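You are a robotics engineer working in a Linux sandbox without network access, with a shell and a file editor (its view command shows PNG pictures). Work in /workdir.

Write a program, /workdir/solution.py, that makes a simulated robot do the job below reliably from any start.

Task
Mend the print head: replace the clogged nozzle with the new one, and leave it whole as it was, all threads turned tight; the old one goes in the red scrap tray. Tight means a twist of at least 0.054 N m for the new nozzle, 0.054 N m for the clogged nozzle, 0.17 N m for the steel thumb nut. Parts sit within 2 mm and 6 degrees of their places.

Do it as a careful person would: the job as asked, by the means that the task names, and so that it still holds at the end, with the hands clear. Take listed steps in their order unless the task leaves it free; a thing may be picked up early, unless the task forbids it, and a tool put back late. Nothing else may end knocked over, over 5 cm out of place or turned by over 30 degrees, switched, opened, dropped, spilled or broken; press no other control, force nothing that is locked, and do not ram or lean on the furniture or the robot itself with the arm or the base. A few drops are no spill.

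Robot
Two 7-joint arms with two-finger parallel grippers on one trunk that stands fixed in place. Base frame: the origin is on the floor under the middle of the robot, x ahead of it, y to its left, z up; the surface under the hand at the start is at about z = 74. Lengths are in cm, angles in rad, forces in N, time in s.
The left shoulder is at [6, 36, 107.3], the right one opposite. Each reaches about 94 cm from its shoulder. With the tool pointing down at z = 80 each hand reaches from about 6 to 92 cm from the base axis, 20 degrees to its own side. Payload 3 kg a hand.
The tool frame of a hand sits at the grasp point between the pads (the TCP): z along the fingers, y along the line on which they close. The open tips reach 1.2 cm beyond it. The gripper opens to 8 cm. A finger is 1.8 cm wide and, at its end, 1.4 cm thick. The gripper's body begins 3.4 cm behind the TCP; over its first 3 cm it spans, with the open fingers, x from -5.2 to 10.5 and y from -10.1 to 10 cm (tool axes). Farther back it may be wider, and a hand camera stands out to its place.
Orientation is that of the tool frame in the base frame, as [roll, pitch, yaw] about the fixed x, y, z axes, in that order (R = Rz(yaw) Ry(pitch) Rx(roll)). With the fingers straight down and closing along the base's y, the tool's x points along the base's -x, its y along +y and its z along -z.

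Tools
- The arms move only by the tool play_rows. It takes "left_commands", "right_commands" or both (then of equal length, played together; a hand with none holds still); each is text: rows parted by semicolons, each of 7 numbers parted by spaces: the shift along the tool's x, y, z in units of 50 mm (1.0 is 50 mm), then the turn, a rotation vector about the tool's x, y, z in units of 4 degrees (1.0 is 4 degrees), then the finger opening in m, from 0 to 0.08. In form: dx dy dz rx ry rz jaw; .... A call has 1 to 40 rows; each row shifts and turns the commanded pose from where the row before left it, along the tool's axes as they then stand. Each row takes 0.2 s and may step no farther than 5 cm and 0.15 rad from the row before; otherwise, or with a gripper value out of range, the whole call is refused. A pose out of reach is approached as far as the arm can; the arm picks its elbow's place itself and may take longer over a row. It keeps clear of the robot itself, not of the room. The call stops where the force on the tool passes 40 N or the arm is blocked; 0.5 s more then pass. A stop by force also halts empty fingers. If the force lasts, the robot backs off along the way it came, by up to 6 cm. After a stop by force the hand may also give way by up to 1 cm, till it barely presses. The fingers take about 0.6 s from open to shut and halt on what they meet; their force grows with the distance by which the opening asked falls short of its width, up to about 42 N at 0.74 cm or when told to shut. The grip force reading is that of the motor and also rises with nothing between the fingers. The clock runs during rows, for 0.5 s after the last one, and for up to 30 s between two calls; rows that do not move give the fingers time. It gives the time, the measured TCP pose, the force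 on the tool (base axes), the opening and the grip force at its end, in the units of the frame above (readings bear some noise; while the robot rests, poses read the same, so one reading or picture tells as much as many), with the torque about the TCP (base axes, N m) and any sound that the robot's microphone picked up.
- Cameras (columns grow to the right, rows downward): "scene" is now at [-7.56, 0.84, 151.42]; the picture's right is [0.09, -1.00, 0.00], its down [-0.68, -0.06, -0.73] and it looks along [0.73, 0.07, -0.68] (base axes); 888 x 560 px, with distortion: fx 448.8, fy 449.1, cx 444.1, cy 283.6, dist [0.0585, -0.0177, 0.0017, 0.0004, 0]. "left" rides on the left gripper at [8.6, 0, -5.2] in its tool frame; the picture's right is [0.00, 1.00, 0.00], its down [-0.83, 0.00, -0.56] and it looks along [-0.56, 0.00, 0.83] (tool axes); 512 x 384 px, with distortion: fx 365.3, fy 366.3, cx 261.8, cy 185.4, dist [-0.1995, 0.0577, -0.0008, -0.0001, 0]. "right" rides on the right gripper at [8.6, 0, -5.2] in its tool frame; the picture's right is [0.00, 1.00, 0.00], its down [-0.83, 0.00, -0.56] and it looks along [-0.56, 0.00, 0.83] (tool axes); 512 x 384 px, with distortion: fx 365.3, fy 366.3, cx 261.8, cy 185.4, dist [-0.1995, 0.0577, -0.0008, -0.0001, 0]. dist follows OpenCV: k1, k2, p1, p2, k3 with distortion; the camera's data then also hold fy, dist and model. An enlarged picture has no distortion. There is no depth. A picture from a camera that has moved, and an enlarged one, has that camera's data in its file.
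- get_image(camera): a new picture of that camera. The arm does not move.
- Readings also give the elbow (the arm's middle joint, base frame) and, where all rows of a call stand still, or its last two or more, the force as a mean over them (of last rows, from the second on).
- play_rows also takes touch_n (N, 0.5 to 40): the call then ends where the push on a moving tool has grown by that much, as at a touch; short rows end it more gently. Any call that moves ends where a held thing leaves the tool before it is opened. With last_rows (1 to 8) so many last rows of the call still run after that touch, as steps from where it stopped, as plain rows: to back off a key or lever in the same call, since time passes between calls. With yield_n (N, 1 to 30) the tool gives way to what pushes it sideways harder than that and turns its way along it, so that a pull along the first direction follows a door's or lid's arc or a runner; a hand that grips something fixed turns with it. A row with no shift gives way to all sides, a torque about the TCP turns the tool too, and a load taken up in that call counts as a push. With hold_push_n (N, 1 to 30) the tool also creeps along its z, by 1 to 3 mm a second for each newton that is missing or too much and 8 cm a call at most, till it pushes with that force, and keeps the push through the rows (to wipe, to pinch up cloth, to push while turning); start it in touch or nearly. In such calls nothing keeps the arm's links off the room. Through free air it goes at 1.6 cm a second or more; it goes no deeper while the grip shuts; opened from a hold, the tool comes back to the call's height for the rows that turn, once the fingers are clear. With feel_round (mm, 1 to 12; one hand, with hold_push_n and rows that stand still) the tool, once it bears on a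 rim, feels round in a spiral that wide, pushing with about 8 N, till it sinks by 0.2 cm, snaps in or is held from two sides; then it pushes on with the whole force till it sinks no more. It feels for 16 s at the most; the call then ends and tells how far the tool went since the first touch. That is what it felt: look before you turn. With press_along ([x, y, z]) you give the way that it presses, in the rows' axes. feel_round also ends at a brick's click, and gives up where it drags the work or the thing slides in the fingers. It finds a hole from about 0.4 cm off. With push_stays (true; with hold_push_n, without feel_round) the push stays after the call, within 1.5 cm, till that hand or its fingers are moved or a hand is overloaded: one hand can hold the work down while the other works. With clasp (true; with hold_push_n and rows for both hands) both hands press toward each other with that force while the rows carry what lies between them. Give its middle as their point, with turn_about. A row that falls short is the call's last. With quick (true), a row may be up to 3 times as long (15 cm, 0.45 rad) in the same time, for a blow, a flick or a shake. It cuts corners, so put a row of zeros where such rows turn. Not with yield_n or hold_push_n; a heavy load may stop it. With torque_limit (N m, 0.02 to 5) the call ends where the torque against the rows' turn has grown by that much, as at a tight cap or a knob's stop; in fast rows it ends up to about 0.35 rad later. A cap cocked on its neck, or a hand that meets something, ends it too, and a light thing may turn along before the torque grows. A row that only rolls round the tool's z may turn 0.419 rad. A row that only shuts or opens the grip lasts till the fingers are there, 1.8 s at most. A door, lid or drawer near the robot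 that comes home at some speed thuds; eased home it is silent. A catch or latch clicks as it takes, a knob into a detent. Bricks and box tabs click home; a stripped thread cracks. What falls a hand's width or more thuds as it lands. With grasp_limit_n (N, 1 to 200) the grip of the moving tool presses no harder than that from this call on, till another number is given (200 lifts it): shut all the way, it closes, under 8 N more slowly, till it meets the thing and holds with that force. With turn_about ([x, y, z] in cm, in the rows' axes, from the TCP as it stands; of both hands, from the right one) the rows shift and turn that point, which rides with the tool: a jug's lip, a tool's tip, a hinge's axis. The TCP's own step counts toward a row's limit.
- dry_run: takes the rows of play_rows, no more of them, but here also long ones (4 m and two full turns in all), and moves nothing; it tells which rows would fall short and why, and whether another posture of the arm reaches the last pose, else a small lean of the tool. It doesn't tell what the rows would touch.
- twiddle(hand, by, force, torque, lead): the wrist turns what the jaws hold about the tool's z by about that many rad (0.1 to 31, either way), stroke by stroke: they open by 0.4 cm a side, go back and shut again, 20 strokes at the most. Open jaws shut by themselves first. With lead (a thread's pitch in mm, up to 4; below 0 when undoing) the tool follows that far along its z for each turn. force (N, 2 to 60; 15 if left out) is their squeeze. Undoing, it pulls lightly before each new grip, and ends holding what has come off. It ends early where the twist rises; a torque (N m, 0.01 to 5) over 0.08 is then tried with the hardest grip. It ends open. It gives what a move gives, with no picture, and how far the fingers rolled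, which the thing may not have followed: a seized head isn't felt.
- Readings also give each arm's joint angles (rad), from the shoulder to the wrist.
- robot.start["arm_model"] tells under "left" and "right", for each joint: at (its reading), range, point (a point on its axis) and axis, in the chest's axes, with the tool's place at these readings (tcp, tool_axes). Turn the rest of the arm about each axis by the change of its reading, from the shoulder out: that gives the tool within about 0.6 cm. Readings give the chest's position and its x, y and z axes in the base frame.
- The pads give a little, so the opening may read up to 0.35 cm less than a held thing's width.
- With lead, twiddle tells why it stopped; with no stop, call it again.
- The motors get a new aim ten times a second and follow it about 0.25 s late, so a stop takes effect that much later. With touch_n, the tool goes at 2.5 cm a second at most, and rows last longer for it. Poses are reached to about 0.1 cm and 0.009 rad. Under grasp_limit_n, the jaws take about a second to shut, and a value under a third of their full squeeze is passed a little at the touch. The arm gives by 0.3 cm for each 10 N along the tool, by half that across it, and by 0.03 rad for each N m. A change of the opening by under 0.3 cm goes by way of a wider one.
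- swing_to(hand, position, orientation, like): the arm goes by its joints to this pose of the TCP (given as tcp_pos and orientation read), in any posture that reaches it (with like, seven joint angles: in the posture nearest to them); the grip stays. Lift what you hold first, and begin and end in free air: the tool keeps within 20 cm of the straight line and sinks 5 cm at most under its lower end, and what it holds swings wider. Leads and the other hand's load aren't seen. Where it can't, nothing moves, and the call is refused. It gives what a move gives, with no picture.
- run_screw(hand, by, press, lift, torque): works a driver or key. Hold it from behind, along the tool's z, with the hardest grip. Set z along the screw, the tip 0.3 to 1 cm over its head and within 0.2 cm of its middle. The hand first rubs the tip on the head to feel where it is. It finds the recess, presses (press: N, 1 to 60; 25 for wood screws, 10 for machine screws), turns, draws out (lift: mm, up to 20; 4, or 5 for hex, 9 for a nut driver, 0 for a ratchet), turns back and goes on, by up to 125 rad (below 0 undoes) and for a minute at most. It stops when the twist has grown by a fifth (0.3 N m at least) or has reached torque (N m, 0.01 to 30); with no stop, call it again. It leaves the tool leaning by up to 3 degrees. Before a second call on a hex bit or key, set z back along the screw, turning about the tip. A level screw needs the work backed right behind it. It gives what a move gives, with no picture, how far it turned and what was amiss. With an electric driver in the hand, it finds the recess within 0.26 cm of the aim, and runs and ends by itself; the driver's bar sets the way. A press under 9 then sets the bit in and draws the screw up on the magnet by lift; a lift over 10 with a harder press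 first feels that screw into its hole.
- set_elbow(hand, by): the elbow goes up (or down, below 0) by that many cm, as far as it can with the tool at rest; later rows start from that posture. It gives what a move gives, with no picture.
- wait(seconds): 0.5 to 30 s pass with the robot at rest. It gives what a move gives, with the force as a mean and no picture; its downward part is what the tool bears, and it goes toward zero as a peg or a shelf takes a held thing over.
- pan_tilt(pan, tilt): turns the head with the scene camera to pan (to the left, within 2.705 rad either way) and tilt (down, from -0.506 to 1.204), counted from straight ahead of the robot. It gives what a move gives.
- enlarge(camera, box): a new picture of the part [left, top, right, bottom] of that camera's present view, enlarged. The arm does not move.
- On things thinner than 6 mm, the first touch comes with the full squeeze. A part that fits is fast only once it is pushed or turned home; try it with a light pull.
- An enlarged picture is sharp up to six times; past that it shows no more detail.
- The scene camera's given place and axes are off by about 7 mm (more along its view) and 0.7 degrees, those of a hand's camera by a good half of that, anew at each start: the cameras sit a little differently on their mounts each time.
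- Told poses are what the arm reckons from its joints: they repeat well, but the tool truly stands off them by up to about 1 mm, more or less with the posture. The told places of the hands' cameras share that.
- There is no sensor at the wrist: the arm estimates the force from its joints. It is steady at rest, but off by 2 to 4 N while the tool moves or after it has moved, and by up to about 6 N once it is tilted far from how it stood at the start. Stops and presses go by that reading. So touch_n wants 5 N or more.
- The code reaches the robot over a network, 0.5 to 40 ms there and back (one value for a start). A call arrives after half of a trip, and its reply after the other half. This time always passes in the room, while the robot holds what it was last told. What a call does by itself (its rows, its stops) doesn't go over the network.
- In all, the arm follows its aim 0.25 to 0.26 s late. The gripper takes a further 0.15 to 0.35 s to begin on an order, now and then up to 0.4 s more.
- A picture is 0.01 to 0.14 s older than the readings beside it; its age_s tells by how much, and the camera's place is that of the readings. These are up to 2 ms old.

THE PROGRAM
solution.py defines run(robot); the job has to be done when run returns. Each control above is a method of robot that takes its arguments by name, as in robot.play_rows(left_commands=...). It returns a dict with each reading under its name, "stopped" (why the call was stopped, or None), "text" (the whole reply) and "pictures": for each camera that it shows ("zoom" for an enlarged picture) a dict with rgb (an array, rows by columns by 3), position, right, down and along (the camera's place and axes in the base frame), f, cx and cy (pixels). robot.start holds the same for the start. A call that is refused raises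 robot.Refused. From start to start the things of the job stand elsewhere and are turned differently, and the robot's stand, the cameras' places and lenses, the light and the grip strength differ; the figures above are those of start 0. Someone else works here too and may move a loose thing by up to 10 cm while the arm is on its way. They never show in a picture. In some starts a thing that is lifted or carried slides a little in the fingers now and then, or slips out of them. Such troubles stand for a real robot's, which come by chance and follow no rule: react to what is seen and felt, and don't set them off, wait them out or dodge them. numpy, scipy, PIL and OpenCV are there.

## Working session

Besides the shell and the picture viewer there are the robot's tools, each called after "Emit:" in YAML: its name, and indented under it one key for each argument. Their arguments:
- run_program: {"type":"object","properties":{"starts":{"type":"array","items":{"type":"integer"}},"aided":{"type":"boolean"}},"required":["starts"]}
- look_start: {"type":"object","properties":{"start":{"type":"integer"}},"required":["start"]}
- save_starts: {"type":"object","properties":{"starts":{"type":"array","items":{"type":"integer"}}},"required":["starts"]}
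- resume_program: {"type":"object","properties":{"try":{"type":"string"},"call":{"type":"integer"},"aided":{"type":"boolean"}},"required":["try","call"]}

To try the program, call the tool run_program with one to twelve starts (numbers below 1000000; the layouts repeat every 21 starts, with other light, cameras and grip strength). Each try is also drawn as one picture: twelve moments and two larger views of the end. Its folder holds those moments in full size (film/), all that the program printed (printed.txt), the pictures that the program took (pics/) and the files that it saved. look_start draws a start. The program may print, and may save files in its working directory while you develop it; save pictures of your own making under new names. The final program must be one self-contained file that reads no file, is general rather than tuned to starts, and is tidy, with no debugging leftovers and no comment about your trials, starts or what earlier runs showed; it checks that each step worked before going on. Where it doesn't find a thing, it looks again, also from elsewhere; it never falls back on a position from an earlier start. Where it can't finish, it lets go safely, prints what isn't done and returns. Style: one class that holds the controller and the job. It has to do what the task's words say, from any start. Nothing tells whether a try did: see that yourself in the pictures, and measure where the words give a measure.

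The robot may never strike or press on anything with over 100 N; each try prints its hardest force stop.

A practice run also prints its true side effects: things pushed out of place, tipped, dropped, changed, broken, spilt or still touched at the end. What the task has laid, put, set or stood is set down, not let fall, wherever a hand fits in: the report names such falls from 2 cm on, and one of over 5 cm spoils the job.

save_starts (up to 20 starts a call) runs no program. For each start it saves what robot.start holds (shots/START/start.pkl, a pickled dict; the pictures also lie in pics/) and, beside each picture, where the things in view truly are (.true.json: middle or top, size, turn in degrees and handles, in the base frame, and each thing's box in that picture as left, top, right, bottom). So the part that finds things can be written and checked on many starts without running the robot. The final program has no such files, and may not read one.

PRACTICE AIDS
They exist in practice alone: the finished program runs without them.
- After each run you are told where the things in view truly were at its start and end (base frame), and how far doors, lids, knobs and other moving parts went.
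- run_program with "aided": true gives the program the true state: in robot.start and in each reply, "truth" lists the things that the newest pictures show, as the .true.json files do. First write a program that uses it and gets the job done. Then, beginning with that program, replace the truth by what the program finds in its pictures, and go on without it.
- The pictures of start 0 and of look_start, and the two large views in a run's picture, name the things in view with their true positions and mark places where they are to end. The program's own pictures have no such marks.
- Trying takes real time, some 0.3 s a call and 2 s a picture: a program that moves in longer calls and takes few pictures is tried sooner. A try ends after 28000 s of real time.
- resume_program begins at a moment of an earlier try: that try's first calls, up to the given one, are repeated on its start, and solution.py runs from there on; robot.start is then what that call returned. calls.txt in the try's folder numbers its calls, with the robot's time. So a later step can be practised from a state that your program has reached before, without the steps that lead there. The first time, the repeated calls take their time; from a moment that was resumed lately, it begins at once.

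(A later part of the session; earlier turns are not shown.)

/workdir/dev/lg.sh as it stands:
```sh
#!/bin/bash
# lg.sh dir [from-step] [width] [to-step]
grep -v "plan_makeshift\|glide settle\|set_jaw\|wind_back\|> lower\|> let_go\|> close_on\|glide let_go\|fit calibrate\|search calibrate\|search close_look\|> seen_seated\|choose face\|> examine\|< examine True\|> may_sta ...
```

```bash
cd /workdir && cat src/3_job.py
```

```text
    # ------------------------------------------------------------ handling

    def seat(self, part, rise=0.0):
        return to_world(self.head, part.seat + rise * UP), self.head[1]

    def grasp_cost(self, hand, point, yaw, pitch, roll):
        axes = attitude(yaw, pitch, roll)
        return (0.2 * abs(pitch) + 0.3 * (abs(roll) > 0.01) + 2.5 * abs(roll) + 2.5 * (hand != self.main)
                + 0.1 * self.unwound(hand, point, yaw)[1]
                + sum(3 * max(0, 1 - angle_between(axes, miss) / 0.6) for miss in self.misses))

    def grasps(self, part, pose, hands, attitudes, holds):
        """Options for choose: each attitude with each hold, which shifts the part across and out of the fingers."""
        centre, options = to_world(pose, part.grip), []
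        floor = to_world(pose, wire(part, 0.3))[:, 2].min()
        seen = self.in_sight(centre, [station_at(centre + 4.5 * UP, *angles) for angles in attitudes], part)
        for angles, clear in zip(attitudes, seen):
            axes, cost = attitude(*angles), 2 * (not clear)
            upright = upright_pitch(pose[1][:, 2] @ axes)
            if part is not OLD:
                cost += (0.6 * (abs(upright) > 0.05) + 0.7 * abs(upright)
                         + 5 * abs(upright - np.clip(upright, *vec(*part.span) * DEG)))
            costs = {hand: cost + self.grasp_cost(hand, centre, *angles) for hand in hands}
            for aside, out in holds:
                position = centre - axes @ vec(aside, 0, part.depth + out)
                position[2] = max(position[2], floor + lowest_height(axes, part.opening))
                hold = purchase(part, relative((position, axes), pose))
                options += [(costs[hand] + abs(aside) + 2 * out + 8 * max(0, 0.6 - hold), hand,
                             station_at(position, *angles), None) for hand in hands if hold > 0.3]
        return options

    def plan_grasp(self, part, pose, near=None):
        """The best way to take a loose part squarely: a coarse search, unless a plan is at hand, then a fine one."""
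        obstacles, yaws = self.obstacles(part.opening, part), grip_yaws(part, pose)
        if near is None and len(yaws):
            attitudes = list(product(yaws, np.arange(-30, 51, 10) * DEG, np.arange(-20, 21, 10) * DEG))
            near = self.choose(self.grasps(part, pose, SIDE, attitudes, [(0, 0), (0.45, 0.2), (-0.45, 0.2)]), obstacles)
        if near is None:
            return None
        yaw, pitch, roll = near.station[3:]
        steps = vec(0, -5, 5) * DEG
        yaws = yaw + steps if len(yaws) > 2 else [min(yaws, key=lambda other: abs(wrap(other - yaw)))]
        attitudes = list(product(yaws, pitch + steps, np.clip(roll + steps, -20 * DEG, 20 * DEG)))
        holds = list(product((0, 0.3, -0.3, 0.55, -0.55), (0, 0.2)))
        plan = self.choose(self.grasps(part, pose, [near.hand], attitudes, holds), obstacles)
        return plan if plan and plan.gap > 0 else None

    def plan_makeshift(self, part, least):
        """A way to take a part by any two sides, only to move it, if one costs less than this; extra is the opening."""
        pose, best = self.lies[part.name], None
        points, centre = to_world(pose, skin(part, 0.3)[0]), to_world(pose, part.grip)
        floor, top = points[:, 2].min(), points[:, 2].max()
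        for yaw, aside in product(heading(pose[1][:, 2]) + YAWS[:18], (0, 0.5, -0.5)):
            x, y, _ = to_local((centre, turn(yaw * UP)), points).T
            sides = np.percentile(y[np.abs(x - aside) < 0.95], (0, 100))
            opening, options = np.ptp(sides) + 0.8, []
            for angles in product((yaw, yaw + np.pi), np.arange(-30, 51, 10) * DEG, vec(0, -10, 10, -20, 20) * DEG):
                axes = attitude(*angles)
                position = centre + turn(yaw * UP) @ vec(aside, sides.mean(), 0) - 0.7 * axes[:, 2]
                lift = max(floor + lowest_height(axes, opening), top - 1.5) - position[2]
                options += [(abs(aside) + 4 * max(0, lift * (top - floor < 3)) + abs(np.sin(2 * (yaw - heading(pose[1][:, 2]))))
                             + self.grasp_cost(hand, centre, *angles), hand,
                             station_at(position + max(0, lift) * UP, *angles), opening) for hand in SIDE]
            plan = self.choose(options, self.obstacles(opening, part), least) if opening < 7.5 else None
            if plan and plan.gap > 0:
                best, least = plan, plan.cost
        return best

    def placings(self, point, yaws, pitch, roll=0.0, resting=True):
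        """Options for choose that bring the held part to rest on a point, or else its grip point there.

        The hand turns little, except that it turns the duct the way in which it sits on the head.
        """
        part, pose = self.held.part, self.held.pose
        centre = to_world(pose, part.grip)
        if resting:
            point = point - UP * ((to_world(pose, wire(part, 0.3)) - centre) @ attitude(0, pitch, roll)[2]).min()
        now, aligned = self.station()[3], self.aligning_yaw(pitch, roll)
        return [(1.5 * abs(wrap(yaw - aligned)) if part is DUCT else 0.1 * abs(self.unwound(self.hand, point, yaw)[0] - now),
                 self.hand, station_at(point - attitude(yaw, pitch, roll) @ centre, yaw, pitch, roll), None) for yaw in yaws]

    def aligning_yaw(self, pitch, roll):
        """The hand's yaw at which the held part is turned like the print head."""
        return heading(self.head[1][:, 0]) - heading(attitude(0, pitch, roll) @ self.held.pose[1][:, 0])

    def close_on(self, part, pose, square=True):
        """Shuts the fingers on a part that rests in this pose; tells whether they hold it."""
        self.set_jaw(0.0, part.squeeze)
        pose, width = relative(self.tool(), pose), self.width()
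        if not (part.width - 0.25 if square else 0.3) < width < np.ptp(to_world(pose, wire(part, 0.3))[:, 1]) + 0.2:
            return False
        self.held = Record(part=part, pose=squared(part, pose, width) if square else pose, width=width, square=square)
        self.lies.pop(part.name, None)
        return True

    def grip_unchanged(self):
        return self.held.square and self.held.part.width - 0.3 < self.width() < self.held.width + 0.25

    def release_width(self):
        return min(self.width() + self.held.part.opening - self.held.part.width, 8.0)

    def let_go(self):
        """Opens the fingers and leaves upward; gives the pose in which the part was left."""
        opening, pose, self.held = self.release_width(), self.load_pose(), None
        self.set_jaw(opening)
        self.glide(drawn_back(self.station(), 3.5), 0.75)
        return pose

    def pick_up(self, part, just_found):
        """Takes a loose part; tells whether the hand holds it."""
        plan = None
        for height, radius in ((8, 2.5), (3.5, 0.8)):
            plan = self.plan_grasp(part, self.lies[part.name], plan)
            trouble = plan.cramp + 3 * len(self.misses) if plan else 30
            if trouble > 8:
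                plan = self.plan_makeshift(part, trouble - 2) or plan
            if plan is None:
                raise RuntimeError('there is no room to take the %s' % part.name)
            self.engage(plan.hand)
            before = self.lies[part.name]
            self.set_jaw(plan.extra or part.opening + 0.6 * (plan.known > 0.9 and before[1][2, 2] > 0.9))
            if not self.travel(drawn_back(plan.station, height)):
                return self.miss(part, plan.station)
            if not self.close_look(part, radius, 0.35 if just_found else 0.55):
                return self.miss(part, plan.station) if just_found else False
            if plan.extra:
                break
        pose = self.lies[part.name]
        station = plan.station + station_at(to_world(pose, part.grip) - to_world(before, part.grip),
                                            Rotation.from_matrix(pose[1] @ before[1].T).as_rotvec()[2])
        self.glide(drawn_back(station, 3.5), 1.5)
        self.settle(drawn_back(station, 3.5), 0.05)
        if self.lower(station, 7) < 0.15:
            self.settle(station)
            if self.close_on(part, pose, square=not plan.extra):
                self.misses = []
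                self.glide(drawn_back(station, 3.5), 0.5)
                return bool(self.held)
        return self.miss(part, station)

    def miss(self, part, station):
        """Backs off after a grasp that failed, and notes to try another."""
        self.misses.append(attitude(*station[3:]))
        if not self.jaw[self.hand]:
            self.set_jaw(np.clip(self.width() + 0.8, part.opening, 8.0))
        self.glide(drawn_back(self.station(), 4), 1.0)
        if part.name in self.lies:
            self.mislay(part)
        return False

    def lower_load(self, station, beyond):
        """Carries the part over a station and lowers it; gives how far above the station it stopped, or None."""
        if self.travel(raised(station, 1.5)) and self.held:
            left = self.lower(station, 5, beyond)
            if self.held:
                return left
        self.glide(raised(self.station(), 2), 1.0)
        return None

    def free_spots(self, part):
        """Pairs of (cost, point) for the pieces of bare bench round the head that have room for the part."""
        spots = to_world(self.head, np.moveaxis(np.mgrid[-32:32:0.5, -32:32:0.5, 0:1][..., 0], 0, -1))
        bare = np.uint8(sample(self.chart.view, self.chart.bare, spots, 0))
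        bench = cv2.fillConvexPoly(0 * bare, cv2.convexHull(cv2.findNonZero(bare)), 1)
        margins, edges = (0.5 * distance_transform_edt(np.pad(mask, 1))[1:-1:3, 1:-1:3].ravel() - part.size / 2
                          for mask in (bare, bench))
        spots = spots[::3, ::3].reshape(-1, 3)
        gaps = np.min([distance(thing.solids, to_local(pose, spots)) for thing, pose in self.bodies()], 0) - part.size / 2
        costs = (0.12 * np.linalg.norm(spots - self.head[0], axis=1) + 0.03 * np.linalg.norm(spots, axis=1)
                 + 0.3 * np.maximum(0, 4 - margins) + 0.6 * np.maximum(0, 5 - gaps) + 0.25 * np.maximum(0, 12 - edges))
        return [(costs[k], spots[k]) for k in costs.argsort() if margins[k] > 0.5 and gaps[k] > 2]

    def leans(self):
        """The (pitch, roll) in which the held part may be left on the bench, the best first.

        Where the hand cannot stand it up, a part is left to tip upright if it will, or else laid on its side.
        """
        part, axis = self.held.part, self.held.pose[1][:, 2]
        upright, span = upright_pitch(axis), vec(*part.span) * DEG
        flat = upright - np.sign(upright) * np.pi / 2
        if part is DUCT and abs(axis[1]) > 0.7:
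            return [(self.station()[4], -np.sign(axis[1]) * roll) for roll in (0.55, 0.4)]
        if not self.held.square:
            return [self.station()[4:]]
        if part in (OLD, NEW):
            return [(upright, 0), (flat, 0)]
        wanted = upright if part is DUCT or abs(upright - np.clip(upright, *span)) < 28 * DEG else flat
        return [(pitch, 0) for pitch in (wanted, *np.clip(wanted, *span) * vec(1, 0.85, 0.7))]

    def plan_park(self):
        """Where and how to leave the held part; one that has to lie is turned so that it is easy to take again."""
        part, leans = self.held.part, np.array(self.leans())
        spots, obstacles = self.free_spots(part)[:100], self.obstacles(self.release_width())

        def best(yaws):
            return self.choose([(cost + more + 6 * np.abs(lean - leans[0]).sum(), *rest)
                                for (cost, spot), lean in product(spots, leans) if -0.9 < lean[0] < 1.45
                                for more, *rest in self.placings(spot, yaws, *lean)], obstacles)

        def with_next_grasp(plan):
            grasp = self.plan_grasp(part, on_its_side(part, compose(pose_of(plan.station), self.held.pose), self.head[0][2]))
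            return plan.cost + 2 * (grasp.cost if grasp else 30)

        plan = best(YAWS)
        if plan and part is not DUCT and (pose_of(plan.station)[1] @ self.held.pose[1])[2, 2] < np.cos(30 * DEG):
            plan = min([plan, *filter(None, map(best, YAWS[::3, None]))], key=with_next_grasp)
        if plan is None or plan.gap < 0:
            raise RuntimeError('there is no room to put the %s down' % part.name)
        return plan

    def park(self):
        """Sets the held part on free bench and tells whether it stands there."""
        part, left = self.held.part, self.lower_load(self.plan_park().station, 0.8)
        if left is None:
            return False
        sure = self.grip_unchanged() and abs(left) < 0.5 and self.load_pose()[1][2, 2] > np.cos(0.1)
        position, axes = self.let_go()
        self.lies[part.name] = np.r_[position[:2], self.head[0][2]], turn(heading(axes[:, 0]) * UP)
        if not sure:
            self.mislay(part)
        return sure

    def approach_seat(self, part, station):
        """Brings the open fingers round a mounted part, by way of a look at the head."""
        self.take_over(self.main)
        self.set_jaw(part.opening)
        for _ in range(3):
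            self.travel(raised(station, 3.5))
            before = self.head[0]
            self.check_head(self.look(self.hand, self.seat(part)[0], 6))
            station = station + station_at(self.head[0] - before)
            self.settle(raised(station, 3.5), 0.06)
            if self.lower(station, 7) < 0.15:
                self.settle(station)
                return station
        raise RuntimeError('the fingers do not get round the %s' % part.name)

    def pull_off(self, part):
        attitudes = [(yaw, 0, 0) for yaw in grip_yaws(part, self.seat(part))]
        plan = self.choose(self.grasps(part, self.seat(part), [self.main], attitudes, [(0, 0)]),
                           self.obstacles(part.opening, part))
        if plan is None:
            raise RuntimeError('the %s is out of reach' % part.name)
        station = self.approach_seat(part, plan.station)
        self.mounted.remove(part)
        self.lies[part.name] = self.seat(part)
        if self.close_on(part, self.seat(part)):
            self.glide(raised(station, part.entry + 1.5), 0.3)
        else:
            self.miss(part, station)

    # ------------------------------------------------------------ threads

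    def stroke_middle(self, part):
        """The yaw halfway through a stroke: the fingers pass the duct's ring, and the wrist stays in its range."""
        centre = self.seat(part)[0]
        across = [self.unwound(self.main, centre, heading(self.head[1][:, 0]) + a * DEG) for a in (90, -90)]
        return min(across, key=lambda item: item[1])[0]

    def stroke_start(self, part, sense, rise):
        centre = to_world(self.seat(part, rise), part.grip) + self.felt
        return station_at(centre + part.depth * UP, self.stroke_middle(part) - sense * part.stroke / 2)

    def stroke(self, part, sense, rise, press=0.0):
        """Grips the part and turns it one stroke; sense 1 undoes. How it drags the hand tells where its axis is."""
        start = self.stroke_start(part, sense, rise)
        self.believe_reading()
        pressed = [raised(start, -press)] if press else []
        end = raised(start, -press) + station_at(0 * UP, sense * part.stroke)
        way = [start, start] + pressed + between(raised(start, -press), end, 1, 0.41)
        if self.play(way, [part.opening] + [0.0] * (len(way) - 1), grasp_limit_n=part.wrench):
            drag = np.eye(3) - np.outer(attitude(end[3])[:, 0], attitude(start[3])[:, 0])
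            self.felt += 0.4 * np.clip(np.linalg.solve(drag, self.tool()[0] - end[:3]), -0.1, 0.1) * [1, 1, 0]
        return abs(self.width() - part.width) < 0.25

    def wind_back(self, part, sense):
        here = self.station()
        ends = [station_at(here[:3], yaw) for yaw in (here[3], self.stroke_start(part, sense, 0)[3])]
        self.play([here] + between(*ends, 1, 0.41), part.opening)

    def follows(self):
        """Pulls lightly, and tells whether the part in the fingers comes along."""
        here, low = self.station(), self.tool()[0][2]
        for pull in (0.2, 0.45):
            self.glide(raised(here, pull), 0.1)
            if self.tool()[0][2] - low < pull - 0.13:
                self.glide(here, 0.15)
                return False
        return True

    def unscrew(self, part, rise=0.0):
        """Turns a part, which stands this high on its thread, till it comes off in the fingers."""
        thread, step = part.turns * part.lead, part.lead * part.stroke / (2 * np.pi)
        self.approach_seat(part, self.stroke_start(part, 1, rise))
        for height in rise + np.arange(0, 2 * thread, step):
            if not self.stroke(part, 1, min(height, thread)):
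                self.mounted.remove(part)
                self.lies[part.name] = self.seat(part)
                self.miss(part, self.station())
                return
            if height + 1.5 * step > thread:
                carried = squared(part, relative(self.tool(), self.seat(part, thread)), part.width)
                if self.follows():
                    self.mounted.remove(part)
                    self.held = Record(part=part, pose=carried, width=part.width, square=True)
                    self.glide(raised(self.station(), part.entry + 1), 0.3)
                    return
            self.wind_back(part, 1)
        raise RuntimeError('the %s does not come off' % part.name)

    def tighten(self, part):
        """Turns the part home till its teeth are seen to stay while the fingers slip; tells whether they do."""
        thread, step = part.turns * part.lead, part.lead * part.stroke / (2 * np.pi)
        self.approach_seat(part, self.stroke_start(part, -1, thread))
        before, still = None, 0
        for count in range(int(2 * thread / step)):
            gripped = self.stroke(part, -1, max(thread - count * step, 0), 0.06 if count < 4 else 0)
            self.wind_back(part, -1)
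            if gripped and (count + 4) * step >= thread:
                view = self.look(self.hand, to_world(self.seat(part), part.grip), 2.5)
                still = still + 1 if before and stayed(before, view, part, self.seat(part)) else 0
                before = view
            if not gripped or still >= 2 and (count - 1) * step >= thread:
                break
        self.glide(raised(self.station(), 3.5), 1.0)
        return still >= 2 and self.seen_seated(part)

    # ------------------------------------------------------------ the job

    def seatings(self, rise, yaws):
        """Options for choose that hold the part upright over its seat."""
        part, axes = self.held.part, self.held.pose[1]
        pitch, roll = upright_pitch(axes[:, 2]), -np.arcsin(axes[1, 2])
        if part is DUCT:
            yaws = [self.aligning_yaw(pitch, roll)]
        return self.placings(to_world(self.seat(part, rise), part.grip), yaws, pitch, roll, resting=False)

    def set_in(self):
        """Lowers the held part into its seat and lets it go; tells whether it went in."""
        part = self.held.part
        if not self.held.square:
            return False
        thread, over = part.turns * part.lead, part.entry + 0.5
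        for nudge in NUDGES:
            plan = self.held and self.choose(self.seatings(thread + 0.5 * (part is NEW), YAWS), self.obstacles(part.opening))
            if not plan or plan.gap < 0.05 or not part.span[0] - 6 < plan.station[4] / DEG < part.span[1] + 6:
                return False
            yaw = plan.station[3]
            if not self.travel(self.seating(over, yaw)) or not self.held:
                continue
            view = self.look(self.hand, self.seat(part, over)[0], 3.5 + 0.4 * part.size)
            if not self.grip_unchanged() or not self.check_load(view):
                return False
            self.check_head(view)
            above, station = (self.seating(rise, yaw) + station_at(turn(yaw * UP)[:, :2] @ nudge)
                              for rise in (over - 0.2, thread))
            self.glide(above, 1.0)
            self.settle(above, 0.04)
            self.heard = ''
            left = self.lower(station, 7 if part is COVER else 5, 0.4) if self.held else 0
            short = left > part.slack or part is COVER and 'snap' not in self.heard
            if self.held and left < 1.3 and (part is NUT or short and part is not NEW):
                self.press([self.station()] * 2, 6 if part is NUT else 10, feel_round=3)
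                left = self.tool()[0][2] - station[2]
            if self.held and left < part.slack:
                self.lies[part.name] = self.let_go()
                if self.seen_seated(part, thread):
                    return True
                self.mislay(part)
                return False
            self.glide(raised(above, 0.4), 0.5)
        return False

    def seating(self, rise, yaw):
        station = self.seatings(rise, [yaw])[0][2]
        station[3] = self.unwound(self.hand, station[:3], station[3])[0]
        return station

    def scrap(self):
        """Lays the held part in the tray; tells whether it is there."""
        upright = upright_pitch(self.held.pose[1][:, 2])
        for _ in range(4):
            if TRAY.name not in self.lies:
                self.find(TRAY)
            if not self.held:
                return False
            before = self.lies[TRAY.name][0]
            plan = self.choose([(cost + 2 * abs(np.cos(pitch - upright)) + 0.3 * abs(pitch - 0.4), *rest)
                                for pitch in vec(-25, 0, 25, 35) * DEG
                                for cost, *rest in self.placings(before + 0.4 * UP, YAWS, pitch)],
                               self.obstacles(self.release_width()))
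            if plan is None or plan.gap < 0:
                raise RuntimeError('the scrap tray is out of reach')
            if self.travel(raised(plan.station, 4)) and self.close_look(TRAY, 3, 0.3) and self.held:
                left = self.lower_load(plan.station + station_at(self.lies[TRAY.name][0] - before), 0.1)
                if left is not None and left < 1.2:
                    self.let_go()
                    return True
        return False

    def take_off(self, part):
        if part.lead:
            self.unscrew(part)
        else:
            self.pull_off(part)
        self.put_aside(part)

    def put_aside(self, part):
        """Brings the clogged nozzle to the tray, or another part to free bench, from the hand or from where it lies."""
        for _ in range(ATTEMPTS):
            if not self.held and part.name not in self.lies:
                self.find(part)
                if self.may_stay(part):
                    return
                if part.lead and self.in_seat(part):
                    self.mount(part)
                    self.unscrew(part, (part.turns - 1) * part.lead)
                    continue
            if (self.held or self.pick_up(part, True)) and (self.scrap() if part is OLD else self.park()):
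                return
        raise RuntimeError('the %s could not be put away' % part.name)

    def may_stay(self, part):
        """Whether a part that has slipped may stay where it is: the clogged nozzle in the tray, others low outside it."""
        pose = self.lies[part.name]
        low = to_world(pose, wire(part, 0.3))[:, 2].max() < self.head[0][2] + 3.5
        if TRAY.name not in self.lies:
            return low and part is not OLD
        outside = (np.abs(to_local(self.lies[TRAY.name], to_world(pose, part.grip))[:2]) - (4.2, 5.2)).max()
        return low and (outside < 0 if part is OLD else outside > 1.4)

    def clear_head(self):
        """Moves a nut that has slipped close to the head onto free bench, while no duct is in the way."""
        if distance(FRAME.solids, to_local(self.head, to_world(self.lies[NUT.name], NUT.grip))) < 2.5:
            self.put_aside(NUT)

    def in_seat(self, part):
        """Whether a part that was found sits in its seat, or somewhere on its thread."""
        (x, y, z), spin = relative(self.seat(part), self.lies[part.name])
        return (np.hypot(x, y) < 0.25 and -0.25 < z < part.turns * part.lead + 0.25 and spin[2, 2] > np.cos(5 * DEG)
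                and (part is not DUCT or spin[0, 0] > 0.99))

    def mount(self, part):
        del self.lies[part.name]
        self.mounted.append(part)

    def put_on(self, part):
        for _ in range(ATTEMPTS):
            sought = not self.held and part.name not in self.lies
            if sought:
                self.find(part)
            if sought and self.in_seat(part) or (self.held or self.pick_up(part, sought)) and self.set_in():
                self.mount(part)
                if not part.lead or self.tighten(part):
                    return
                self.unscrew(part)
            elif self.held:
                self.park()
        raise RuntimeError('the %s does not go into its seat' % part.name)

    def inspect(self):
        """Looks whether the duct, which lay loose till the nut went on, is still in its seat; if not, puts it back."""
        for _ in range(2):
            if self.face(self.seat(DUCT)[0], (0, 40, -40, 80), 20) is not None and self.seen_seated(DUCT):
                return
            self.take_off(NUT)
            self.mounted.remove(DUCT)
            self.put_on(DUCT)
            self.put_on(NUT)
        raise RuntimeError('the cooling duct is not seen in its seat')

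    def steps(self):
        return ([('survey the bench', self.survey)]
                + [('take off the ' + part.name, partial(self.take_off, part)) for part in (NUT, DUCT, COVER, OLD)]
                + [('clear the bench round the head', self.clear_head)]
                + [('put on the ' + part.name, partial(self.put_on, part)) for part in (NEW, COVER, DUCT, NUT)]
                + [('check the head', self.inspect), ('clear the hands', self.rest)])

    def give_up(self):
        """Sets down what the hand holds, and takes the hand out of the way."""
        if self.hand is None:
            return
        self.aim[self.hand] = self.tool()
        with suppress(RuntimeError):
            if self.held:
                self.park()
        if self.held:
            self.lower(np.r_[self.station()[:2], self.head[0][2], self.station()[3:]], 5)
        self.held = None
        self.set_jaw(min(self.width() + 1, 8.0))
        self.glide(raised(self.station(), 4), 1.0)
        self.rest()

    def work(self):
        steps = self.steps()
        for done, (_, step) in enumerate(steps):
            try:
                step()
            except (RuntimeError, self.robot.Refused) as trouble:
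                print('Stopped: %s. Not done: %s.' % (trouble, '; '.join(name for name, _ in steps[done:])))
                with suppress(RuntimeError, self.robot.Refused):
                    self.give_up()
                return
        print('The nozzle is changed and the print head is together again.')


def run(robot):
    Repair(robot).work()
```

```bash
cd /workdir && python3 dev/build.py drops=0.15 seed=5 resume=runs/046_start115:8; cat dev/hook.py
```

```text
resume at call 276


# ================= dev harness =================
import pickle as _pk, time as _t, traceback as _tb, base64 as _b64, zlib as _z, sys as _sys
np.set_printoptions(precision=2, suppress=True, linewidth=200)
_log = open('log.txt', 'w')
def L(*a):
    print(*a, file=_log); _log.flush()
def _short(x):
    if not x: return ''
    return 'TOUCH' if 'as much as was as' in x else 'SLIP' if 'left the tool' in x else x[:200]
class Proxy:
    def __init__(s, robot, n0=0):
        s.__dict__.update(r=robot, n=n0, truth={}, t=0, job=None)
    def __getattr__(s, name):
        f = getattr(s.r, name)
        if name in ('start', 'Refused'): return f
        def g(**kw):
            o = f(**kw); s.n += 1; s.t = o.get('time', s.t)
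            if 'truth' in o and o.get('pictures'):
                s.truth = {}
                for t in o['truth']:
                    if 'centre' in t or 'top' in t: s.truth[t['name']] = t
            if name == 'play_rows':
                h = 'left' if 'left_commands' in kw else 'right'
                odd = {k: v for k, v in o.items() if k in ('heard',) or 'reach' in k}
                if o['stopped'] or odd or VERBOSE:
                    L('   #%d t%.0f' % (s.n, s.t), _sys._getframe(3).f_code.co_name, _sys._getframe(4).f_code.co_name, o[h+'_tcp_pos'], 'F', o[h+'_wrist_force'], 'w', o[h+'_gripper_width'], 'T', o[h+'_torque'][2], _short(o['stopped']), str(odd)[:400] if odd else '')
            return o
        return g
_TN = {'thumb nut': 'steel thumb nut', 'heater cover': 'silicone heater cover', 'scrap tray': 'red scrap tray'}
def _tru(job, thing):
    t = job.robot.truth.get(_TN.get(thing.name, thing.name))
    return t and (t.get('centre', t.get('top')), t.get('yaw'), t.get('tilt'))
def _est(thing, pose):
    c = to_world(pose, vec(0.45, -0.8, 1) if thing is DUCT else thing.solids[:, 7].max() / 2 * UP)
    return '%s yaw %.0f tilt %.1f' % (c, heading(pose[1][:, 0]) / DEG - 90, np.arccos(np.clip(pose[1][2, 2], -1, 1)) / DEG)
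_search, _fit, _stayed = search, fit, stayed
_J = []
def search(view, thing, poses, radius):
    r = _search(view, thing, poses, radius); who = _sys._getframe(1).f_code.co_name
    if who not in ('scan', 'locate', 'judged', '<listcomp>'): L('      search', who.replace('close_look', 'close_look' if radius > 0.1 else 'verify'), thing.name, '%.2f' % r[0])
    return r
def fit(views, thing, pose, *a, **k):
    r = _fit(views, thing, pose, *a, **k); job = _J[0]; who = _sys._getframe(1).f_code.co_name.replace('<genexpr>', 'look')
    if who in ('judged', '<listcomp>'): return r
    if who == 'check_load' and a[-1][0] < 0.13: return r
    L('      fit', who, thing.name, 'v%s' % getattr(views[-1], 'id', '?'), '%.2f' % r[0], 'moved', to_world(r[1], thing.grip) - to_world(pose, thing.grip),
      _est(thing, r[1]), 'TRUE', _tru(job, thing))
    _pk.dump((thing, pose, r[1], a, k, views[-1].pose, views[-1].blockers), open('fit_%s_%s.pkl' % (getattr(views[-1], 'id', 'x'), thing.name.split()[0]), 'wb'))
    return r
_best = locate
def locate(views, part, rough, floor):
    r = _best(views, part, rough, floor); L('      stance', part.name, [v.id for v in views], '%.2f' % r[0], _est(part, r[1]), 'axis', r[1][1][:, 2], 'TRUE', _tru(_J[0], part))
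    _pk.dump((part.name, rough, [v.id for v in views], [v.blockers for v in views]), open('stance_%d.pkl' % views[-1].id, 'wb')); return r
def stayed(a, b, part, pose):
    r = cv2.matchTemplate(knurl(b, part, pose, 0.2), knurl(a, part, pose, 0), cv2.TM_CCOEFF_NORMED).max()
    L('      knurl %.3f' % r, 'v%d' % b.id, 'TRUE', _tru(_J[0], part)); return _stayed(a, b, part, pose)
class Dev(Repair):
    def look(s, camera, point=None, half=0.0):
        v = Repair.look(s, camera, point, half); v.id = s.robot.n
        _pk.dump(dict(jpg=cv2.imencode('.png', v.rgb[..., ::-1])[1], told=v.told, tool=v.tool, f=v.f, centre=v.centre, fix=s.fixes[camera].copy(), camera=camera,
                      blockers=v.blockers, truth=s.robot.truth, head=s.head, mounted=[p.name for p in s.mounted], lies=dict(s.lies), held=s.held,
                      who=_sys._getframe(1).f_code.co_name, now={k: x for k, x in s.now.items() if k not in ('pictures', 'truth', 'text')}), open('view_%d.pkl' % v.id, 'wb'))
        return v
    def scan(s, view, thing, *a, **k):
        r = Repair.scan(s, view, thing, *a, **k)
        L('      scan', thing.name, 'v%s' % view.id, len(r), ['%.2f %s' % (sc, _est(thing, p)) for sc, p in r[:3]], 'TRUE', _tru(s, thing)); return r
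    def choose(s, options, obstacles, *a):
        t = _t.time(); r = Repair.choose(s, options, obstacles, *a)
        if _sys._getframe(1).f_code.co_name != 'plan_makeshift' and _sys._getframe(2).f_code.co_name != 'with_next_grasp' and (len(options) > 500 or _sys._getframe(1).f_code.co_name != 'best'): L('    choose', _sys._getframe(1).f_code.co_name, len(options), r and '%s %s yaw %.0f pitch %.0f roll %.0f cost %.2f room %s spare %.1f' % (r.hand, r.station[:3], r.station[3] / DEG, r.station[4] / DEG, r.station[5] / DEG, r.cost, np.array(s.room(s.reachable(r.station, r.hand), obstacles)), s.spare_reach(r.hand, r.station)), '%.1fs' % (_t.time() - t))
        return r
    def plan_makeshift(s, part, least):
        r = Repair.plan_makeshift(s, part, least)
        if r: L('    MAKESHIFT', r.hand, r.station[:3], r.station[3:] / DEG, 'open %.1f cost %.1f' % (r.extra, r.cost), np.array(s.room(s.reachable(r.station, r.hand), s.obstacles(r.extra, part))))
        return r
def _trace(name):
    def f(s, *a, **k):
        L('  >', name, '#%d t%.0f' % (s.robot.n, s.robot.t), *[x.name for x in a if hasattr(x, 'name')])
        r = getattr(Repair, name)(s, *a, **k)
        if name == 'calibrate' or name == 'touch_head': L('    fix', s.fixes[s.hand][:3], s.fixes[s.hand][3:] / DEG, 'head', s.head[0], '%.2f' % (heading(s.head[1][:, 0]) / DEG))
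        if name == 'check_load' and s.held: L('      load', _est(s.held.part, s.load_pose()))
        if isinstance(r, (bool, np.bool_, float)): L('  <', name, r)
        return r
    setattr(Dev, name, f)
for _n in 'calibrate touch_head find examine miss pick_up park set_in scrap unscrew tighten pull_off follows lower press drag let_go close_on seen_seated may_stay check_load put_aside'.split():
    if hasattr(Repair, _n): _trace(_n)
def _events():
    x = open('log.txt').read()
    print({k: x.count(v) for k, v in dict(drops='DROPPED', injected='INJECT', finds='> find', misses='> miss', parks='> park', setins='> set_in', makeshifts='MAKESHIFT', presses='> press', reach='out of reach').items() if v in x})
def _dropped(s):
    r = Repair.dropped(s)
    if r: L('  DROPPED', '#%d' % s.robot.n, s.missing)
    return r
Dev.dropped = _dropped
_count = {}
def _play(s, stations, jaws=None, **o):
    if s.held and _sys._getframe(1).f_code.co_name == 'travel': L('    carry', s.held.part.name, len(stations), 'top %.0f' % max(x[2] for x in stations))
    if DROPS and s.held and not o and len(stations) > 4 and jaws is None and _sys._getframe(1).f_code.co_name == 'travel':
        part = s.held.part
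        if _count.get(part.name, 0) < 2 and _J[1].random() < DROPS:
            _count[part.name] = _count.get(part.name, 0) + 1
            k = int(_J[1].integers(0, len(stations) - 1)); way = list(stations[:k + 3])
            way += [way[-1]] * (k + 9 - len(way))
            L('  INJECT', part.name, way[k][:3])
            Repair.play(s, way, [0] * k + [part.opening + 0.5] * 3 + [0] * 6)
            return False
    return Repair.play(s, stations, jaws, **o)
Dev.play = _play
def _state(job):
    d = {k: v for k, v in vars(job).items() if k != 'robot'}
    d['mounted'] = [p.name for p in job.mounted]; d['now'] = None
    return d
def run(robot):
    px = Proxy(robot, RESUME[2] if RESUME else 0); t0 = _t.time()
    if RESUME:
        job = Dev.__new__(Dev); vars(job).update(_pk.loads(_z.decompress(_b64.b64decode(RESUME[0])))); job.robot = px; job.now = robot.start
        job.mounted = [THINGS[n] for n in job.mounted]
        if job.chart: job.chart.view.tone = cv2.GaussianBlur(np.sqrt(cv2.imdecode(job.chart.jpg, 1).astype(np.float32)), (0, 0), 1)
        if job.aim is None:
            job.now = px.wait(seconds=0.5); job.aim = {h: job.tool(h) for h in SIDE}; job.jaw = {h: min(job.width(h), 8.0) for h in SIDE}
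    else: job = Dev(px)
    _J[:] = [job, np.random.default_rng(int(abs(robot.start['left_tcp_pos'][0]) * 1000) + SEED)]
    for i, (name, step) in enumerate(job.steps()):
        if RESUME and i < RESUME[1]: continue
        if i >= UNTIL: break
        L('==', i, name, '#%d t%.0f real %.0f' % (px.n, px.t, _t.time() - t0))
        _pk.dump((px.n, _state(job)), open('state_%d.pkl' % i, 'wb'))
        try: step()
        except Exception as e:
            L(_tb.format_exc()); print('FAILED', name, '#%d' % px.n, repr(e)[:150]); _events(); job.give_up(); return
    if EXTRA: EXTRA(job)
    _events(); print('done #%d t%.0f real %.0f' % (px.n, px.t, _t.time() - t0))
```

Emit:
resume_program:
  try: "046_start115"
  call: 276
  aided: true

```text
start 115: the program ran to its end; ended at 714 s after 112 calls; force stops 0; side effects: none; picture: runs/047_start115/film.png
truly, at the start (base frame, cm): cooling duct middle [76.4, 5.2, 81.2], turned -90.0 degrees; silicone heater cover middle [76.0, 6.0, 80.7], turned -90.0 degrees; steel thumb nut middle [76.0, 1.0, 81.5], turned -90.0 degrees; clogged nozzle middle [76.0, 6.0, 80.4], turned -90.0 degrees; red scrap tray top [77.0, 21.5, 74.4], turned -90.0 degrees; printed plant pot middle [65.0, -24.0, 76.4], turned -90.0 degrees; red scrap tray middle [77.0, 21.5, 75.2], turned -90.0 degrees; printed impeller middle [65.0, -33.0, 75.3], turned -70.0 degrees; shipping label middle [84.2, -29.3, 81.5], turned -45.0 degrees
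truly, at the end (base frame, cm): cooling duct middle [76.4, 5.3, 81.2], turned -90.0 degrees; new nozzle middle [76.0, 6.0, 80.4], turned -110.0 degrees; silicone heater cover middle [76.0, 6.0, 80.7], turned -94.0 degrees; steel thumb nut middle [76.0, 1.0, 81.5], turned -39.0 degrees; clogged nozzle middle [77.2, 21.9, 75.2], turned 150.0 degrees; red scrap tray top [77.0, 21.5, 74.4], turned -90.0 degrees; small shipping carton left bottom flap middle [64.5, -48.0, 74.8], turned to 0.0 degrees (shut 90.0, open 0.0)
truly, parts that move: small shipping carton left bottom flap turns from 90 (shut) to 0 (open) degrees: 0 at the start, 0 to 0 on the way, 0 at the end; small shipping carton left wall turns from 90 (shut) to 0 (open) degrees: 2 at the start, 2 to 2 on the way, 2 at the end; small shipping carton left top flap turns from 90 (shut) to 0 (open) degrees: 0 at the start, 0 to 0 on the way, 0 at the end
{'setins': 2, 'presses': 1}
done #388 t714 real 144
```

```bash
cd /workdir && dev/lg.sh 046_start115 8 170 | head -70
```

```text
== 8 put on the DUCT #276 t524 real 733
 choose plan_grasp 292 left [61.8 8.4 76.0] yaw -90 pitch 0 roll 0 cost 0.0 room [2.2 0.8 3. ] spare 17.4
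 choose plan_grasp 90 left [61.8 8.4 76.0] yaw -90 pitch 0 roll 0 cost 0.0 room [2.2 0.8 3. ] spare 17.4
 fit look DUCT v280 0.9 [61.7 7.7 75.0] yaw -90 tilt 0.0 TRUE ([61.9, 7.8, 75.0], -90.0, 0)
 search verify DUCT 0.71
 choose plan_grasp 90 left [61.7 8.5 76.0] yaw -90 pitch 0 roll 0 cost 0.0 room [2.3 0.8 3. ] spare 17.6
 fit look DUCT v283 0.9 [61.7 7.7 75.0] yaw -90 tilt 0.0 TRUE ([61.9, 7.8, 75.0], -90.0, 0)
 search verify DUCT 0.72
 choose set_in 1 left [76.3 5.9 82.2] yaw -90 pitch 0 roll 0 cost 0.0 room [1.5 6.9 3. ] spare 4.1
 INJECT DUCT [74.4 6.3 86.4]
 DROPPED #292 {'DUCT': array([76.3 , 5.97, 84.3])}
 < set_in False
 > find #292 t549 DUCT
 stance DUCT [295, 297] 0.0 [71.6 7.3 81.1] yaw -78 tilt 90.0 TRUE ([59.8, 6.5, 75.0], -93.0, 180)
 < examine False
 scan DUCT v303 2 ['0.5 [59.8 6.4 75.0] yaw 90 tilt 180.0 TRUE ([59.8, 6.5, 75.0], -93.0, 180)
 scan DUCT v304 2 ['0.5 [59.5 6.6 75.0] yaw 90 tilt 180.0 TRUE ([59.8, 6.5, 75.0], -93.0, 180)
 stance DUCT [306, 308] 0.6 [59.6 6.4 75.0] yaw 87 tilt 180.0 TRUE ([59.8, 6.5, 75.0], -93.0, 180)
 choose plan_grasp 92 left [59.7 7.5 75.7] yaw -93 pitch -30 roll 0 cost 9.5 room [3. 0.1 3. ] spare 21.4
 choose plan_grasp 39 left [59.7 7.3 75.7] yaw -93 pitch -30 roll 0 cost 9.3 room [3. 0.1 3. ] spare 21.3
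 fit look DUCT v311 0.6 [59.6 6.3 75.0] yaw 87 tilt 180.0 TRUE ([59.8, 6.5, 75.0], -93.0, 180)
 search verify DUCT 0.62
 choose plan_grasp 39 left [59.7 7.1 75.7] yaw -93 pitch -30 roll 0 cost 9.3 room [3. 0.1 3. ] spare 21.2
 fit look DUCT v314 0.7 [59.6 6.3 75.0] yaw 87 tilt 180.0 TRUE ([59.8, 6.5, 75.0], -93.0, 180)
 search verify DUCT 0.53
 choose set_in 1 None
 < set_in False
 > park #319 t632
 choose best 8748 left [61.6 7.5 79.6] yaw -100 pitch 80 roll 0 cost 14.5 room [2.3 1.2 3. ] spare 4.4
 < lower -0.18
 < park False
 > find #323 t642 DUCT
 scan DUCT v326 1 ['0.7 [61.5 7.3 75.0] yaw 80 tilt 0.0'] TRUE ([61.6, 7.2, 75.0], 79.0, 0)
 scan DUCT v327 2 ['0.7 [61.5 7.3 75.0] yaw 80 tilt 0.0 TRUE ([61.6, 7.2, 75.0], 79.0, 0)
 stance DUCT [329, 331] 0.9 [61.4 7.3 75.0] yaw 79 tilt 0.0 TRUE ([61.6, 7.2, 75.0], 79.0, 0)
 choose plan_grasp 292 left [61.3 6.5 76.0] yaw -101 pitch 0 roll 0 cost 0.0 room [2.6 0.7 3. ] spare 17.0
 choose plan_grasp 90 left [61.3 6.5 76.0] yaw -101 pitch 0 roll 0 cost 0.0 room [2.6 0.7 3. ] spare 17.0
 fit look DUCT v334 0.9 [61.4 7.2 75.0] yaw 79 tilt 0.0 TRUE ([61.6, 7.2, 75.0], 79.0, 0)
 search verify DUCT 0.75
 choose plan_grasp 90 left [61.3 6.5 76.0] yaw -101 pitch 0 roll 0 cost 0.0 room [2.7 0.7 3. ] spare 17.0
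 fit look DUCT v337 0.9 [61.4 7.2 75.0] yaw 79 tilt 0.0 TRUE ([61.6, 7.2, 75.0], 79.0, 0)
 search verify DUCT 0.78
 choose set_in 1 None
 < set_in False
 > park #345 t685
 choose best 11664 left [61.8 8.4 76.0] yaw -100 pitch 0 roll 0 cost 7.1 room [1.8 0.8 3. ] spare 17.4
 < park True
 choose plan_grasp 292 left [61.9 8.4 76.0] yaw -100 pitch 0 roll 0 cost 0.0 room [1.8 0.8 3. ] spare 17.4
 choose plan_grasp 90 left [61.9 8.4 76.0] yaw -100 pitch 0 roll 0 cost 0.0 room [1.8 0.8 3. ] spare 17.4
 fit look DUCT v353 0.9 [61.9 9.4 75.0] yaw 80 tilt 0.0 TRUE ([62.1, 9.3, 75.0], 80.0, 0)
 search verify DUCT 0.75
 choose plan_grasp 90 left [61.7 8.6 76.0] yaw -100 pitch 0 roll 0 cost 0.0 room [1.9 0.8 3. ] spare 17.6
 fit look DUCT v356 0.9 [61.8 9.4 75.0] yaw 80 tilt 0.0 TRUE ([62.1, 9.3, 75.0], 80.0, 0)
 search verify DUCT 0.77
 choose set_in 1 None
 < set_in False
 > park #362 t705
 choose best 11664 left [61.8 8.5 76.0] yaw -100 pitch -0 roll 0 cost 7.1 room [1.8 0.8 3. ] spare 17.4
 < lower -2.40
 < park True
 choose plan_grasp 292 left [61.9 8.4 76.0] yaw -100 pitch 0 roll 0 cost 0.0 room [1.8 0.8 3. ] spare 17.4
 choose plan_grasp 90 left [61.9 8.4 76.0] yaw -100 pitch 0 roll 0 cost 0.0 room [1.8 0.8 3. ] spare 17.4
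 fit look DUCT v369 0.9 [61.8 9.2 75.0] yaw 80 tilt 0.0 TRUE ([61.9, 9.2, 75.0], 80.0, 0)
 search verify DUCT 0.73
 choose plan_grasp 90 left [61.6 8.5 76.0] yaw -100 pitch 0 roll 0 cost 0.0 room [2.0 0.8 3. ] spare 17.6
 fit look DUCT v372 0.9 [61.8 9.2 75.0] yaw 80 tilt 0.0 TRUE ([61.9, 9.2, 75.0], 80.0, 0)
 search verify DUCT 0.77
 choose set_in 1 None
 < set_in False
 > park #380 t725
```

```bash
cd /workdir && ls runs/046_start115/stance* && python3 dev/build.py resume=runs/046_start115:8 view=308
```

```text
runs/046_start115/stance_297.pkl
runs/046_start115/stance_308.pkl
runs/046_start115/stance_331.pkl
runs/046_start115/stance_36.pkl
resume at call 308
```

Emit:
resume_program:
  try: "046_start115"
  call: 308
  aided: true

```text
start 115: the program ran to its end; ended at 875 s after 149 calls; force stops 0; side effects: none; picture: runs/048_start115/film.png
truly, at the start (base frame, cm): cooling duct middle [76.4, 5.2, 81.2], turned -90.0 degrees; silicone heater cover middle [76.0, 6.0, 80.7], turned -90.0 degrees; steel thumb nut middle [76.0, 1.0, 81.5], turned -90.0 degrees; clogged nozzle middle [76.0, 6.0, 80.4], turned -90.0 degrees; red scrap tray top [77.0, 21.5, 74.4], turned -90.0 degrees; printed plant pot middle [65.0, -24.0, 76.4], turned -90.0 degrees; red scrap tray middle [77.0, 21.5, 75.2], turned -90.0 degrees; printed impeller middle [65.0, -33.0, 75.3], turned -70.0 degrees; shipping label middle [84.2, -29.3, 81.5], turned -45.0 degrees
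truly, at the end (base frame, cm): cooling duct middle [76.5, 5.3, 81.2], turned -90.0 degrees; new nozzle middle [76.0, 6.0, 80.4], turned -110.0 degrees; silicone heater cover middle [76.0, 6.0, 80.7], turned -94.0 degrees; steel thumb nut middle [76.0, 1.0, 81.5], turned -30.0 degrees; clogged nozzle middle [77.2, 21.9, 75.2], turned 150.0 degrees; red scrap tray top [77.0, 21.5, 74.4], turned -90.0 degrees; small shipping carton left bottom flap middle [64.5, -48.0, 74.8], turned to 0.0 degrees (shut 90.0, open 0.0)
truly, parts that move: small shipping carton left bottom flap turns from 90 (shut) to 0 (open) degrees: 0 at the start, 0 to 0 on the way, 0 at the end; small shipping carton left wall turns from 90 (shut) to 0 (open) degrees: 2 at the start, 2 to 2 on the way, 2 at the end
{'finds': 2, 'parks': 1, 'setins': 3, 'presses': 1}
done #457 t875 real 216
```

```bash
cd /workdir && dev/lg.sh 046_start121 1 150 2 | head -40; echo ......; dev/lg.sh 046_start121 9 150 | head -50; ls runs/046_start121/stance*
```

```text
== 1 take off the NUT #32 t92 real 360
 > unscrew #32 t92 NUT
 < lower 1.42
 > put_aside #83 t210 NUT
 > park #83 t210
 choose best 14400 right [72.4 -21.5 75.9] yaw 150 pitch -0 roll 0 cost 4.8 room [1.7 0.7 3. ] spare 11.7
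 #84 t213 travel lower_load [70.74, -12.85, 85.5] F [-0.4, -0.6, -0.4] w 0.0 T 0.0 SLIP 
 DROPPED #85 {'NUT': array([70.85, -12.84, 85.0])}
 < park False
 > find #86 t216 NUT
 stance NUT [89, 91] 0.7 [70.8 -12.7 82. ] yaw -90 tilt 0.0 TRUE ([70.7, -12.7, 82.0], 25.0, 0)
 < may_stay False
 choose plan_grasp 8856 right [70.8 -12.7 82.9] yaw 100 pitch 0 roll 0 cost 0.0 room [1.0 7.7 3. ] spare 11.7
 fit look NUT v94 0.9 [70.8 -12.8 82. ] yaw -90 tilt 0.0 TRUE ([70.7, -12.7, 82.0], 25.0, 0)
 search verify NUT 0.76
 fit look NUT v97 0.8 [70.7 -12.7 82. ] yaw -90 tilt 0.0 TRUE ([70.7, -12.7, 82.0], 25.0, 0)
 search verify NUT 0.58
 #104 t245 glide pick_up [70.77, -12.6, 85.3] F [-0.8, -0.6, -0.2] w 0.6 T 0.0 SLIP 
 DROPPED #105 {'NUT': array([70.77, -12.59, 84.7])}
 < pick_up False
 > find #105 t247 NUT
 stance NUT [108, 110] 0.6 [70.8 -12.8 82.1] yaw -90 tilt 0.0 TRUE ([70.7, -12.7, 82.0], 20.0, 0)
 < may_stay False
 choose plan_grasp 8856 right [70.8 -12.8 83.1 ] yaw 100 pitch 0 roll 0 cost 0.0 room [1.1 7.8 3. ] spare 11.8
 fit look NUT v113 0.9 [70.8 -12.8 82.1] yaw -90 tilt 0.0 TRUE ([70.7, -12.7, 82.0], 20.0, 0)
 search verify NUT 0.70
 fit look NUT v116 0.7 [70.8 -12.8 82.1] yaw -90 tilt 0.0 TRUE ([70.7, -12.7, 82.0], 20.0, 0)
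 search verify NUT 0.57
 #124 t275 glide pick_up [70.96, -12.89, 85.2] F [-0.2, -0.8, 1.1] w 1.1 T 0.1 SLIP 
 DROPPED #125 {'NUT': array([70.97, -12.89, 84.6])}
 < pick_up False
 > find #125 t277 NUT
 stance NUT [128, 130] 0.7 [70.8 -12.7 82.0] yaw -90 tilt 0.0 TRUE ([70.7, -12.7, 82.0], 20.0, 0)
 < may_stay False
 choose plan_grasp 8856 right [70.8 -12.7 83.0] yaw 100 pitch 0 roll 0 cost 0.0 room [1.1 7.7 3. ] spare 11.7
 fit look NUT v133 0.9 [70.8 -12.8 82.0] yaw -90 tilt 0.0 TRUE ([70.7, -12.7, 82.0], 20.0, 0)
 search verify NUT 0.66
 fit look NUT v136 0.8 [70.7 -12.6 82.0] yaw -90 tilt 0.0 TRUE ([70.7, -12.7, 82.0], 20.0, 0)
 search verify NUT 0.60
 #142 t301 glide pick_up [70.76, -12.72, 85.2] F [0.3, -1.3, 0.5] w 1.1 T 0.0 SLIP 
......
== 9 put on the NUT #400 t750 real 916
 choose plan_grasp 8856 right [72.6 -21.5 75.9] yaw 60 pitch 0 roll 0 cost 0.0 room [2.6 0.7 3. ] spare 11.6
 fit look NUT v403 0.8 [72.7 -21.5 75.0] yaw -90 tilt 0.0 TRUE ([72.6, -21.6, 74.9], 25.0, 0)
 search verify NUT 0.50
 fit look NUT v406 0.7 [72.7 -21.5 75.0] yaw -90 tilt 0.0 TRUE ([72.6, -21.6, 74.9], 25.0, 0)
 search verify NUT 0.47
 #413 t767 glide pick_up [72.76, -21.5, 79.4] F [0.7, -1.1, -0.3] w 0.0 T -0.0 SLIP 
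 DROPPED #414 {'NUT': array([72.76, -21.51, 79. ])}
 < pick_up False
 > find #414 t769 NUT
 scan NUT v417 45 ['0.4 [71.3 -20.0 75.1] yaw -230 tilt 64.0 TRUE ([71.0, -20.3, 75.2], 44.0, 90)
 scan NUT v418 4 ['0.4 [71.1 -20.3 75.0] yaw -90 tilt 0.0 TRUE ([71.0, -20.3, 75.2], 44.0, 90)
 scan NUT v419 11 ['0.3 [71.1 -14.5 75.8] yaw -130 tilt 90.0 TRUE ([71.0, -20.3, 75.2], 44.0, 90)
 scan NUT v420 15 ['0.3 [68.4 -15.6 75.6] yaw -90 tilt 0.0 TRUE ([71.0, -20.3, 75.2], 44.0, 90)
 scan NUT v421 5 ['0.3 [73.1 -11.5 75.8] yaw -130 tilt 90.0 TRUE ([71.0, -20.3, 75.2], 44.0, 90)
 stance NUT [424, 426] 0.7 [71.1 -20.2 75.2] yaw -222 tilt 90.0 TRUE ([71.0, -20.3, 75.2], 44.0, 90)
 choose plan_grasp 276 right [70.8 -20. 75.7] yaw -42 pitch 0 roll 0 cost 5.3 room [0.9 0.5 3. ] spare 12.9
 choose plan_grasp 90 right [71.0 -20.1 75.8] yaw -42 pitch -5 roll 0 cost 5.3 room [0.7 0.4 3. ] spare 13.7
 fit look NUT v429 0.7 [71.1 -20.4 75.2] yaw -225 tilt 90.0 TRUE ([71.0, -20.3, 75.2], 44.0, 90)
 search verify NUT 0.48
 choose plan_grasp 90 right [70.8 -20.1 75.7] yaw -45 pitch -5 roll 0 cost 4.9 room [0.8 0.4 3. ] spare 13.8
 fit look NUT v433 0.7 [71.2 -20.4 75.2] yaw -226 tilt 90.0 TRUE ([71.0, -20.3, 75.2], 44.0, 90)
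 search verify NUT 0.44
 choose set_in 36 right [71.1 -13.2 82.5] yaw -60 pitch 85 roll -0 cost 7.7 room [1.0 3.7 -0.6] spare 0.9
 < set_in False
 > park #437 t819
 choose best 10800 right [60.0 -17.7 76. ] yaw -60 pitch 50 roll 0 cost 8.7 room [0.9 0.4 3. ] spare 15.9
 < lower -0.16
 < park False
 > find #441 t830 NUT
 scan NUT v444 45 ['0.4 [59.1 -16.4 75.1] yaw -250 tilt 64.0 TRUE ([58.6, -16.6, 75.2], 24.0, 90)
 scan NUT v445 3 ['0.3 [58.2 -16.7 75.0] yaw -90 tilt 0.0 TRUE ([58.6, -16.6, 75.2], 24.0, 90)
 scan NUT v447 15 ['0.4 [65.8 -3.6 75.2] yaw 50 tilt 90.0 TRUE ([58.6, -16.6, 75.2], 24.0, 90)
 stance NUT [451, 453] 0.1 [65.6 -3.7 76.2] yaw 64 tilt 64.0 TRUE ([58.6, -16.6, 75.2], 24.0, 90)
 < examine False
 stance NUT [455, 457] 0.7 [58.7 -16.7 75.2] yaw -67 tilt 90.0 TRUE ([58.6, -16.6, 75.2], 24.0, 90)
 choose plan_grasp 276 right [58.6 -16.5 76.1] yaw -67 pitch 20 roll -10 cost 8.5 room [0.9 0.1 3. ] spare 25.4
 choose plan_grasp 55 right [58.5 -16.4 76.1] yaw -67 pitch 15 roll -10 cost 8.3 room [0.6 0.1 3. ] spare 25.8
 fit look NUT v460 0.7 [58.7 -16.7 75.2] yaw -66 tilt 90.0 TRUE ([58.6, -16.6, 75.2], 24.0, 90)
 search verify NUT 0.49
 choose plan_grasp 63 right [58.5 -16.5 76.1] yaw -66 pitch 15 roll -10 cost 8.3 room [0.6 0.1 3. ] spare 25.7
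 fit look NUT v463 0.7 [58.7 -16.7 75.2] yaw -66 tilt 90.0 TRUE ([58.6, -16.6, 75.2], 24.0, 90)
 search verify NUT 0.60
 choose set_in 36 None
 < set_in False
 > park #467 t896
 choose best 10800 right [69.8 -23.0 76.1] yaw -40 pitch 50 roll 0 cost 10.7 room [3. 0.5 1.0] spare 1.8
 < park False
 > find #471 t904 NUT
 scan NUT v475 45 ['0.3 [69.5 -21.9 75.1] yaw -230 tilt 64.0 TRUE ([69.2, -22.1, 75.2], 58.0, 90)
runs/046_start121/stance_110.pkl
runs/046_start121/stance_130.pkl
runs/046_start121/stance_148.pkl
runs/046_start121/stance_170.pkl
runs/046_start121/stance_189.pkl
runs/046_start121/stance_205.pkl
runs/046_start121/stance_238.pkl
runs/046_start121/stance_32.pkl
runs/046_start121/stance_426.pkl
runs/046_start121/stance_453.pkl
runs/046_start121/stance_457.pkl
runs/046_start121/stance_484.pkl
runs/046_start121/stance_512.pkl
runs/046_start121/stance_541.pkl
runs/046_start121/stance_567.pkl
runs/046_start121/stance_571.pkl
runs/046_start121/stance_594.pkl
runs/046_start121/stance_91.pkl
```

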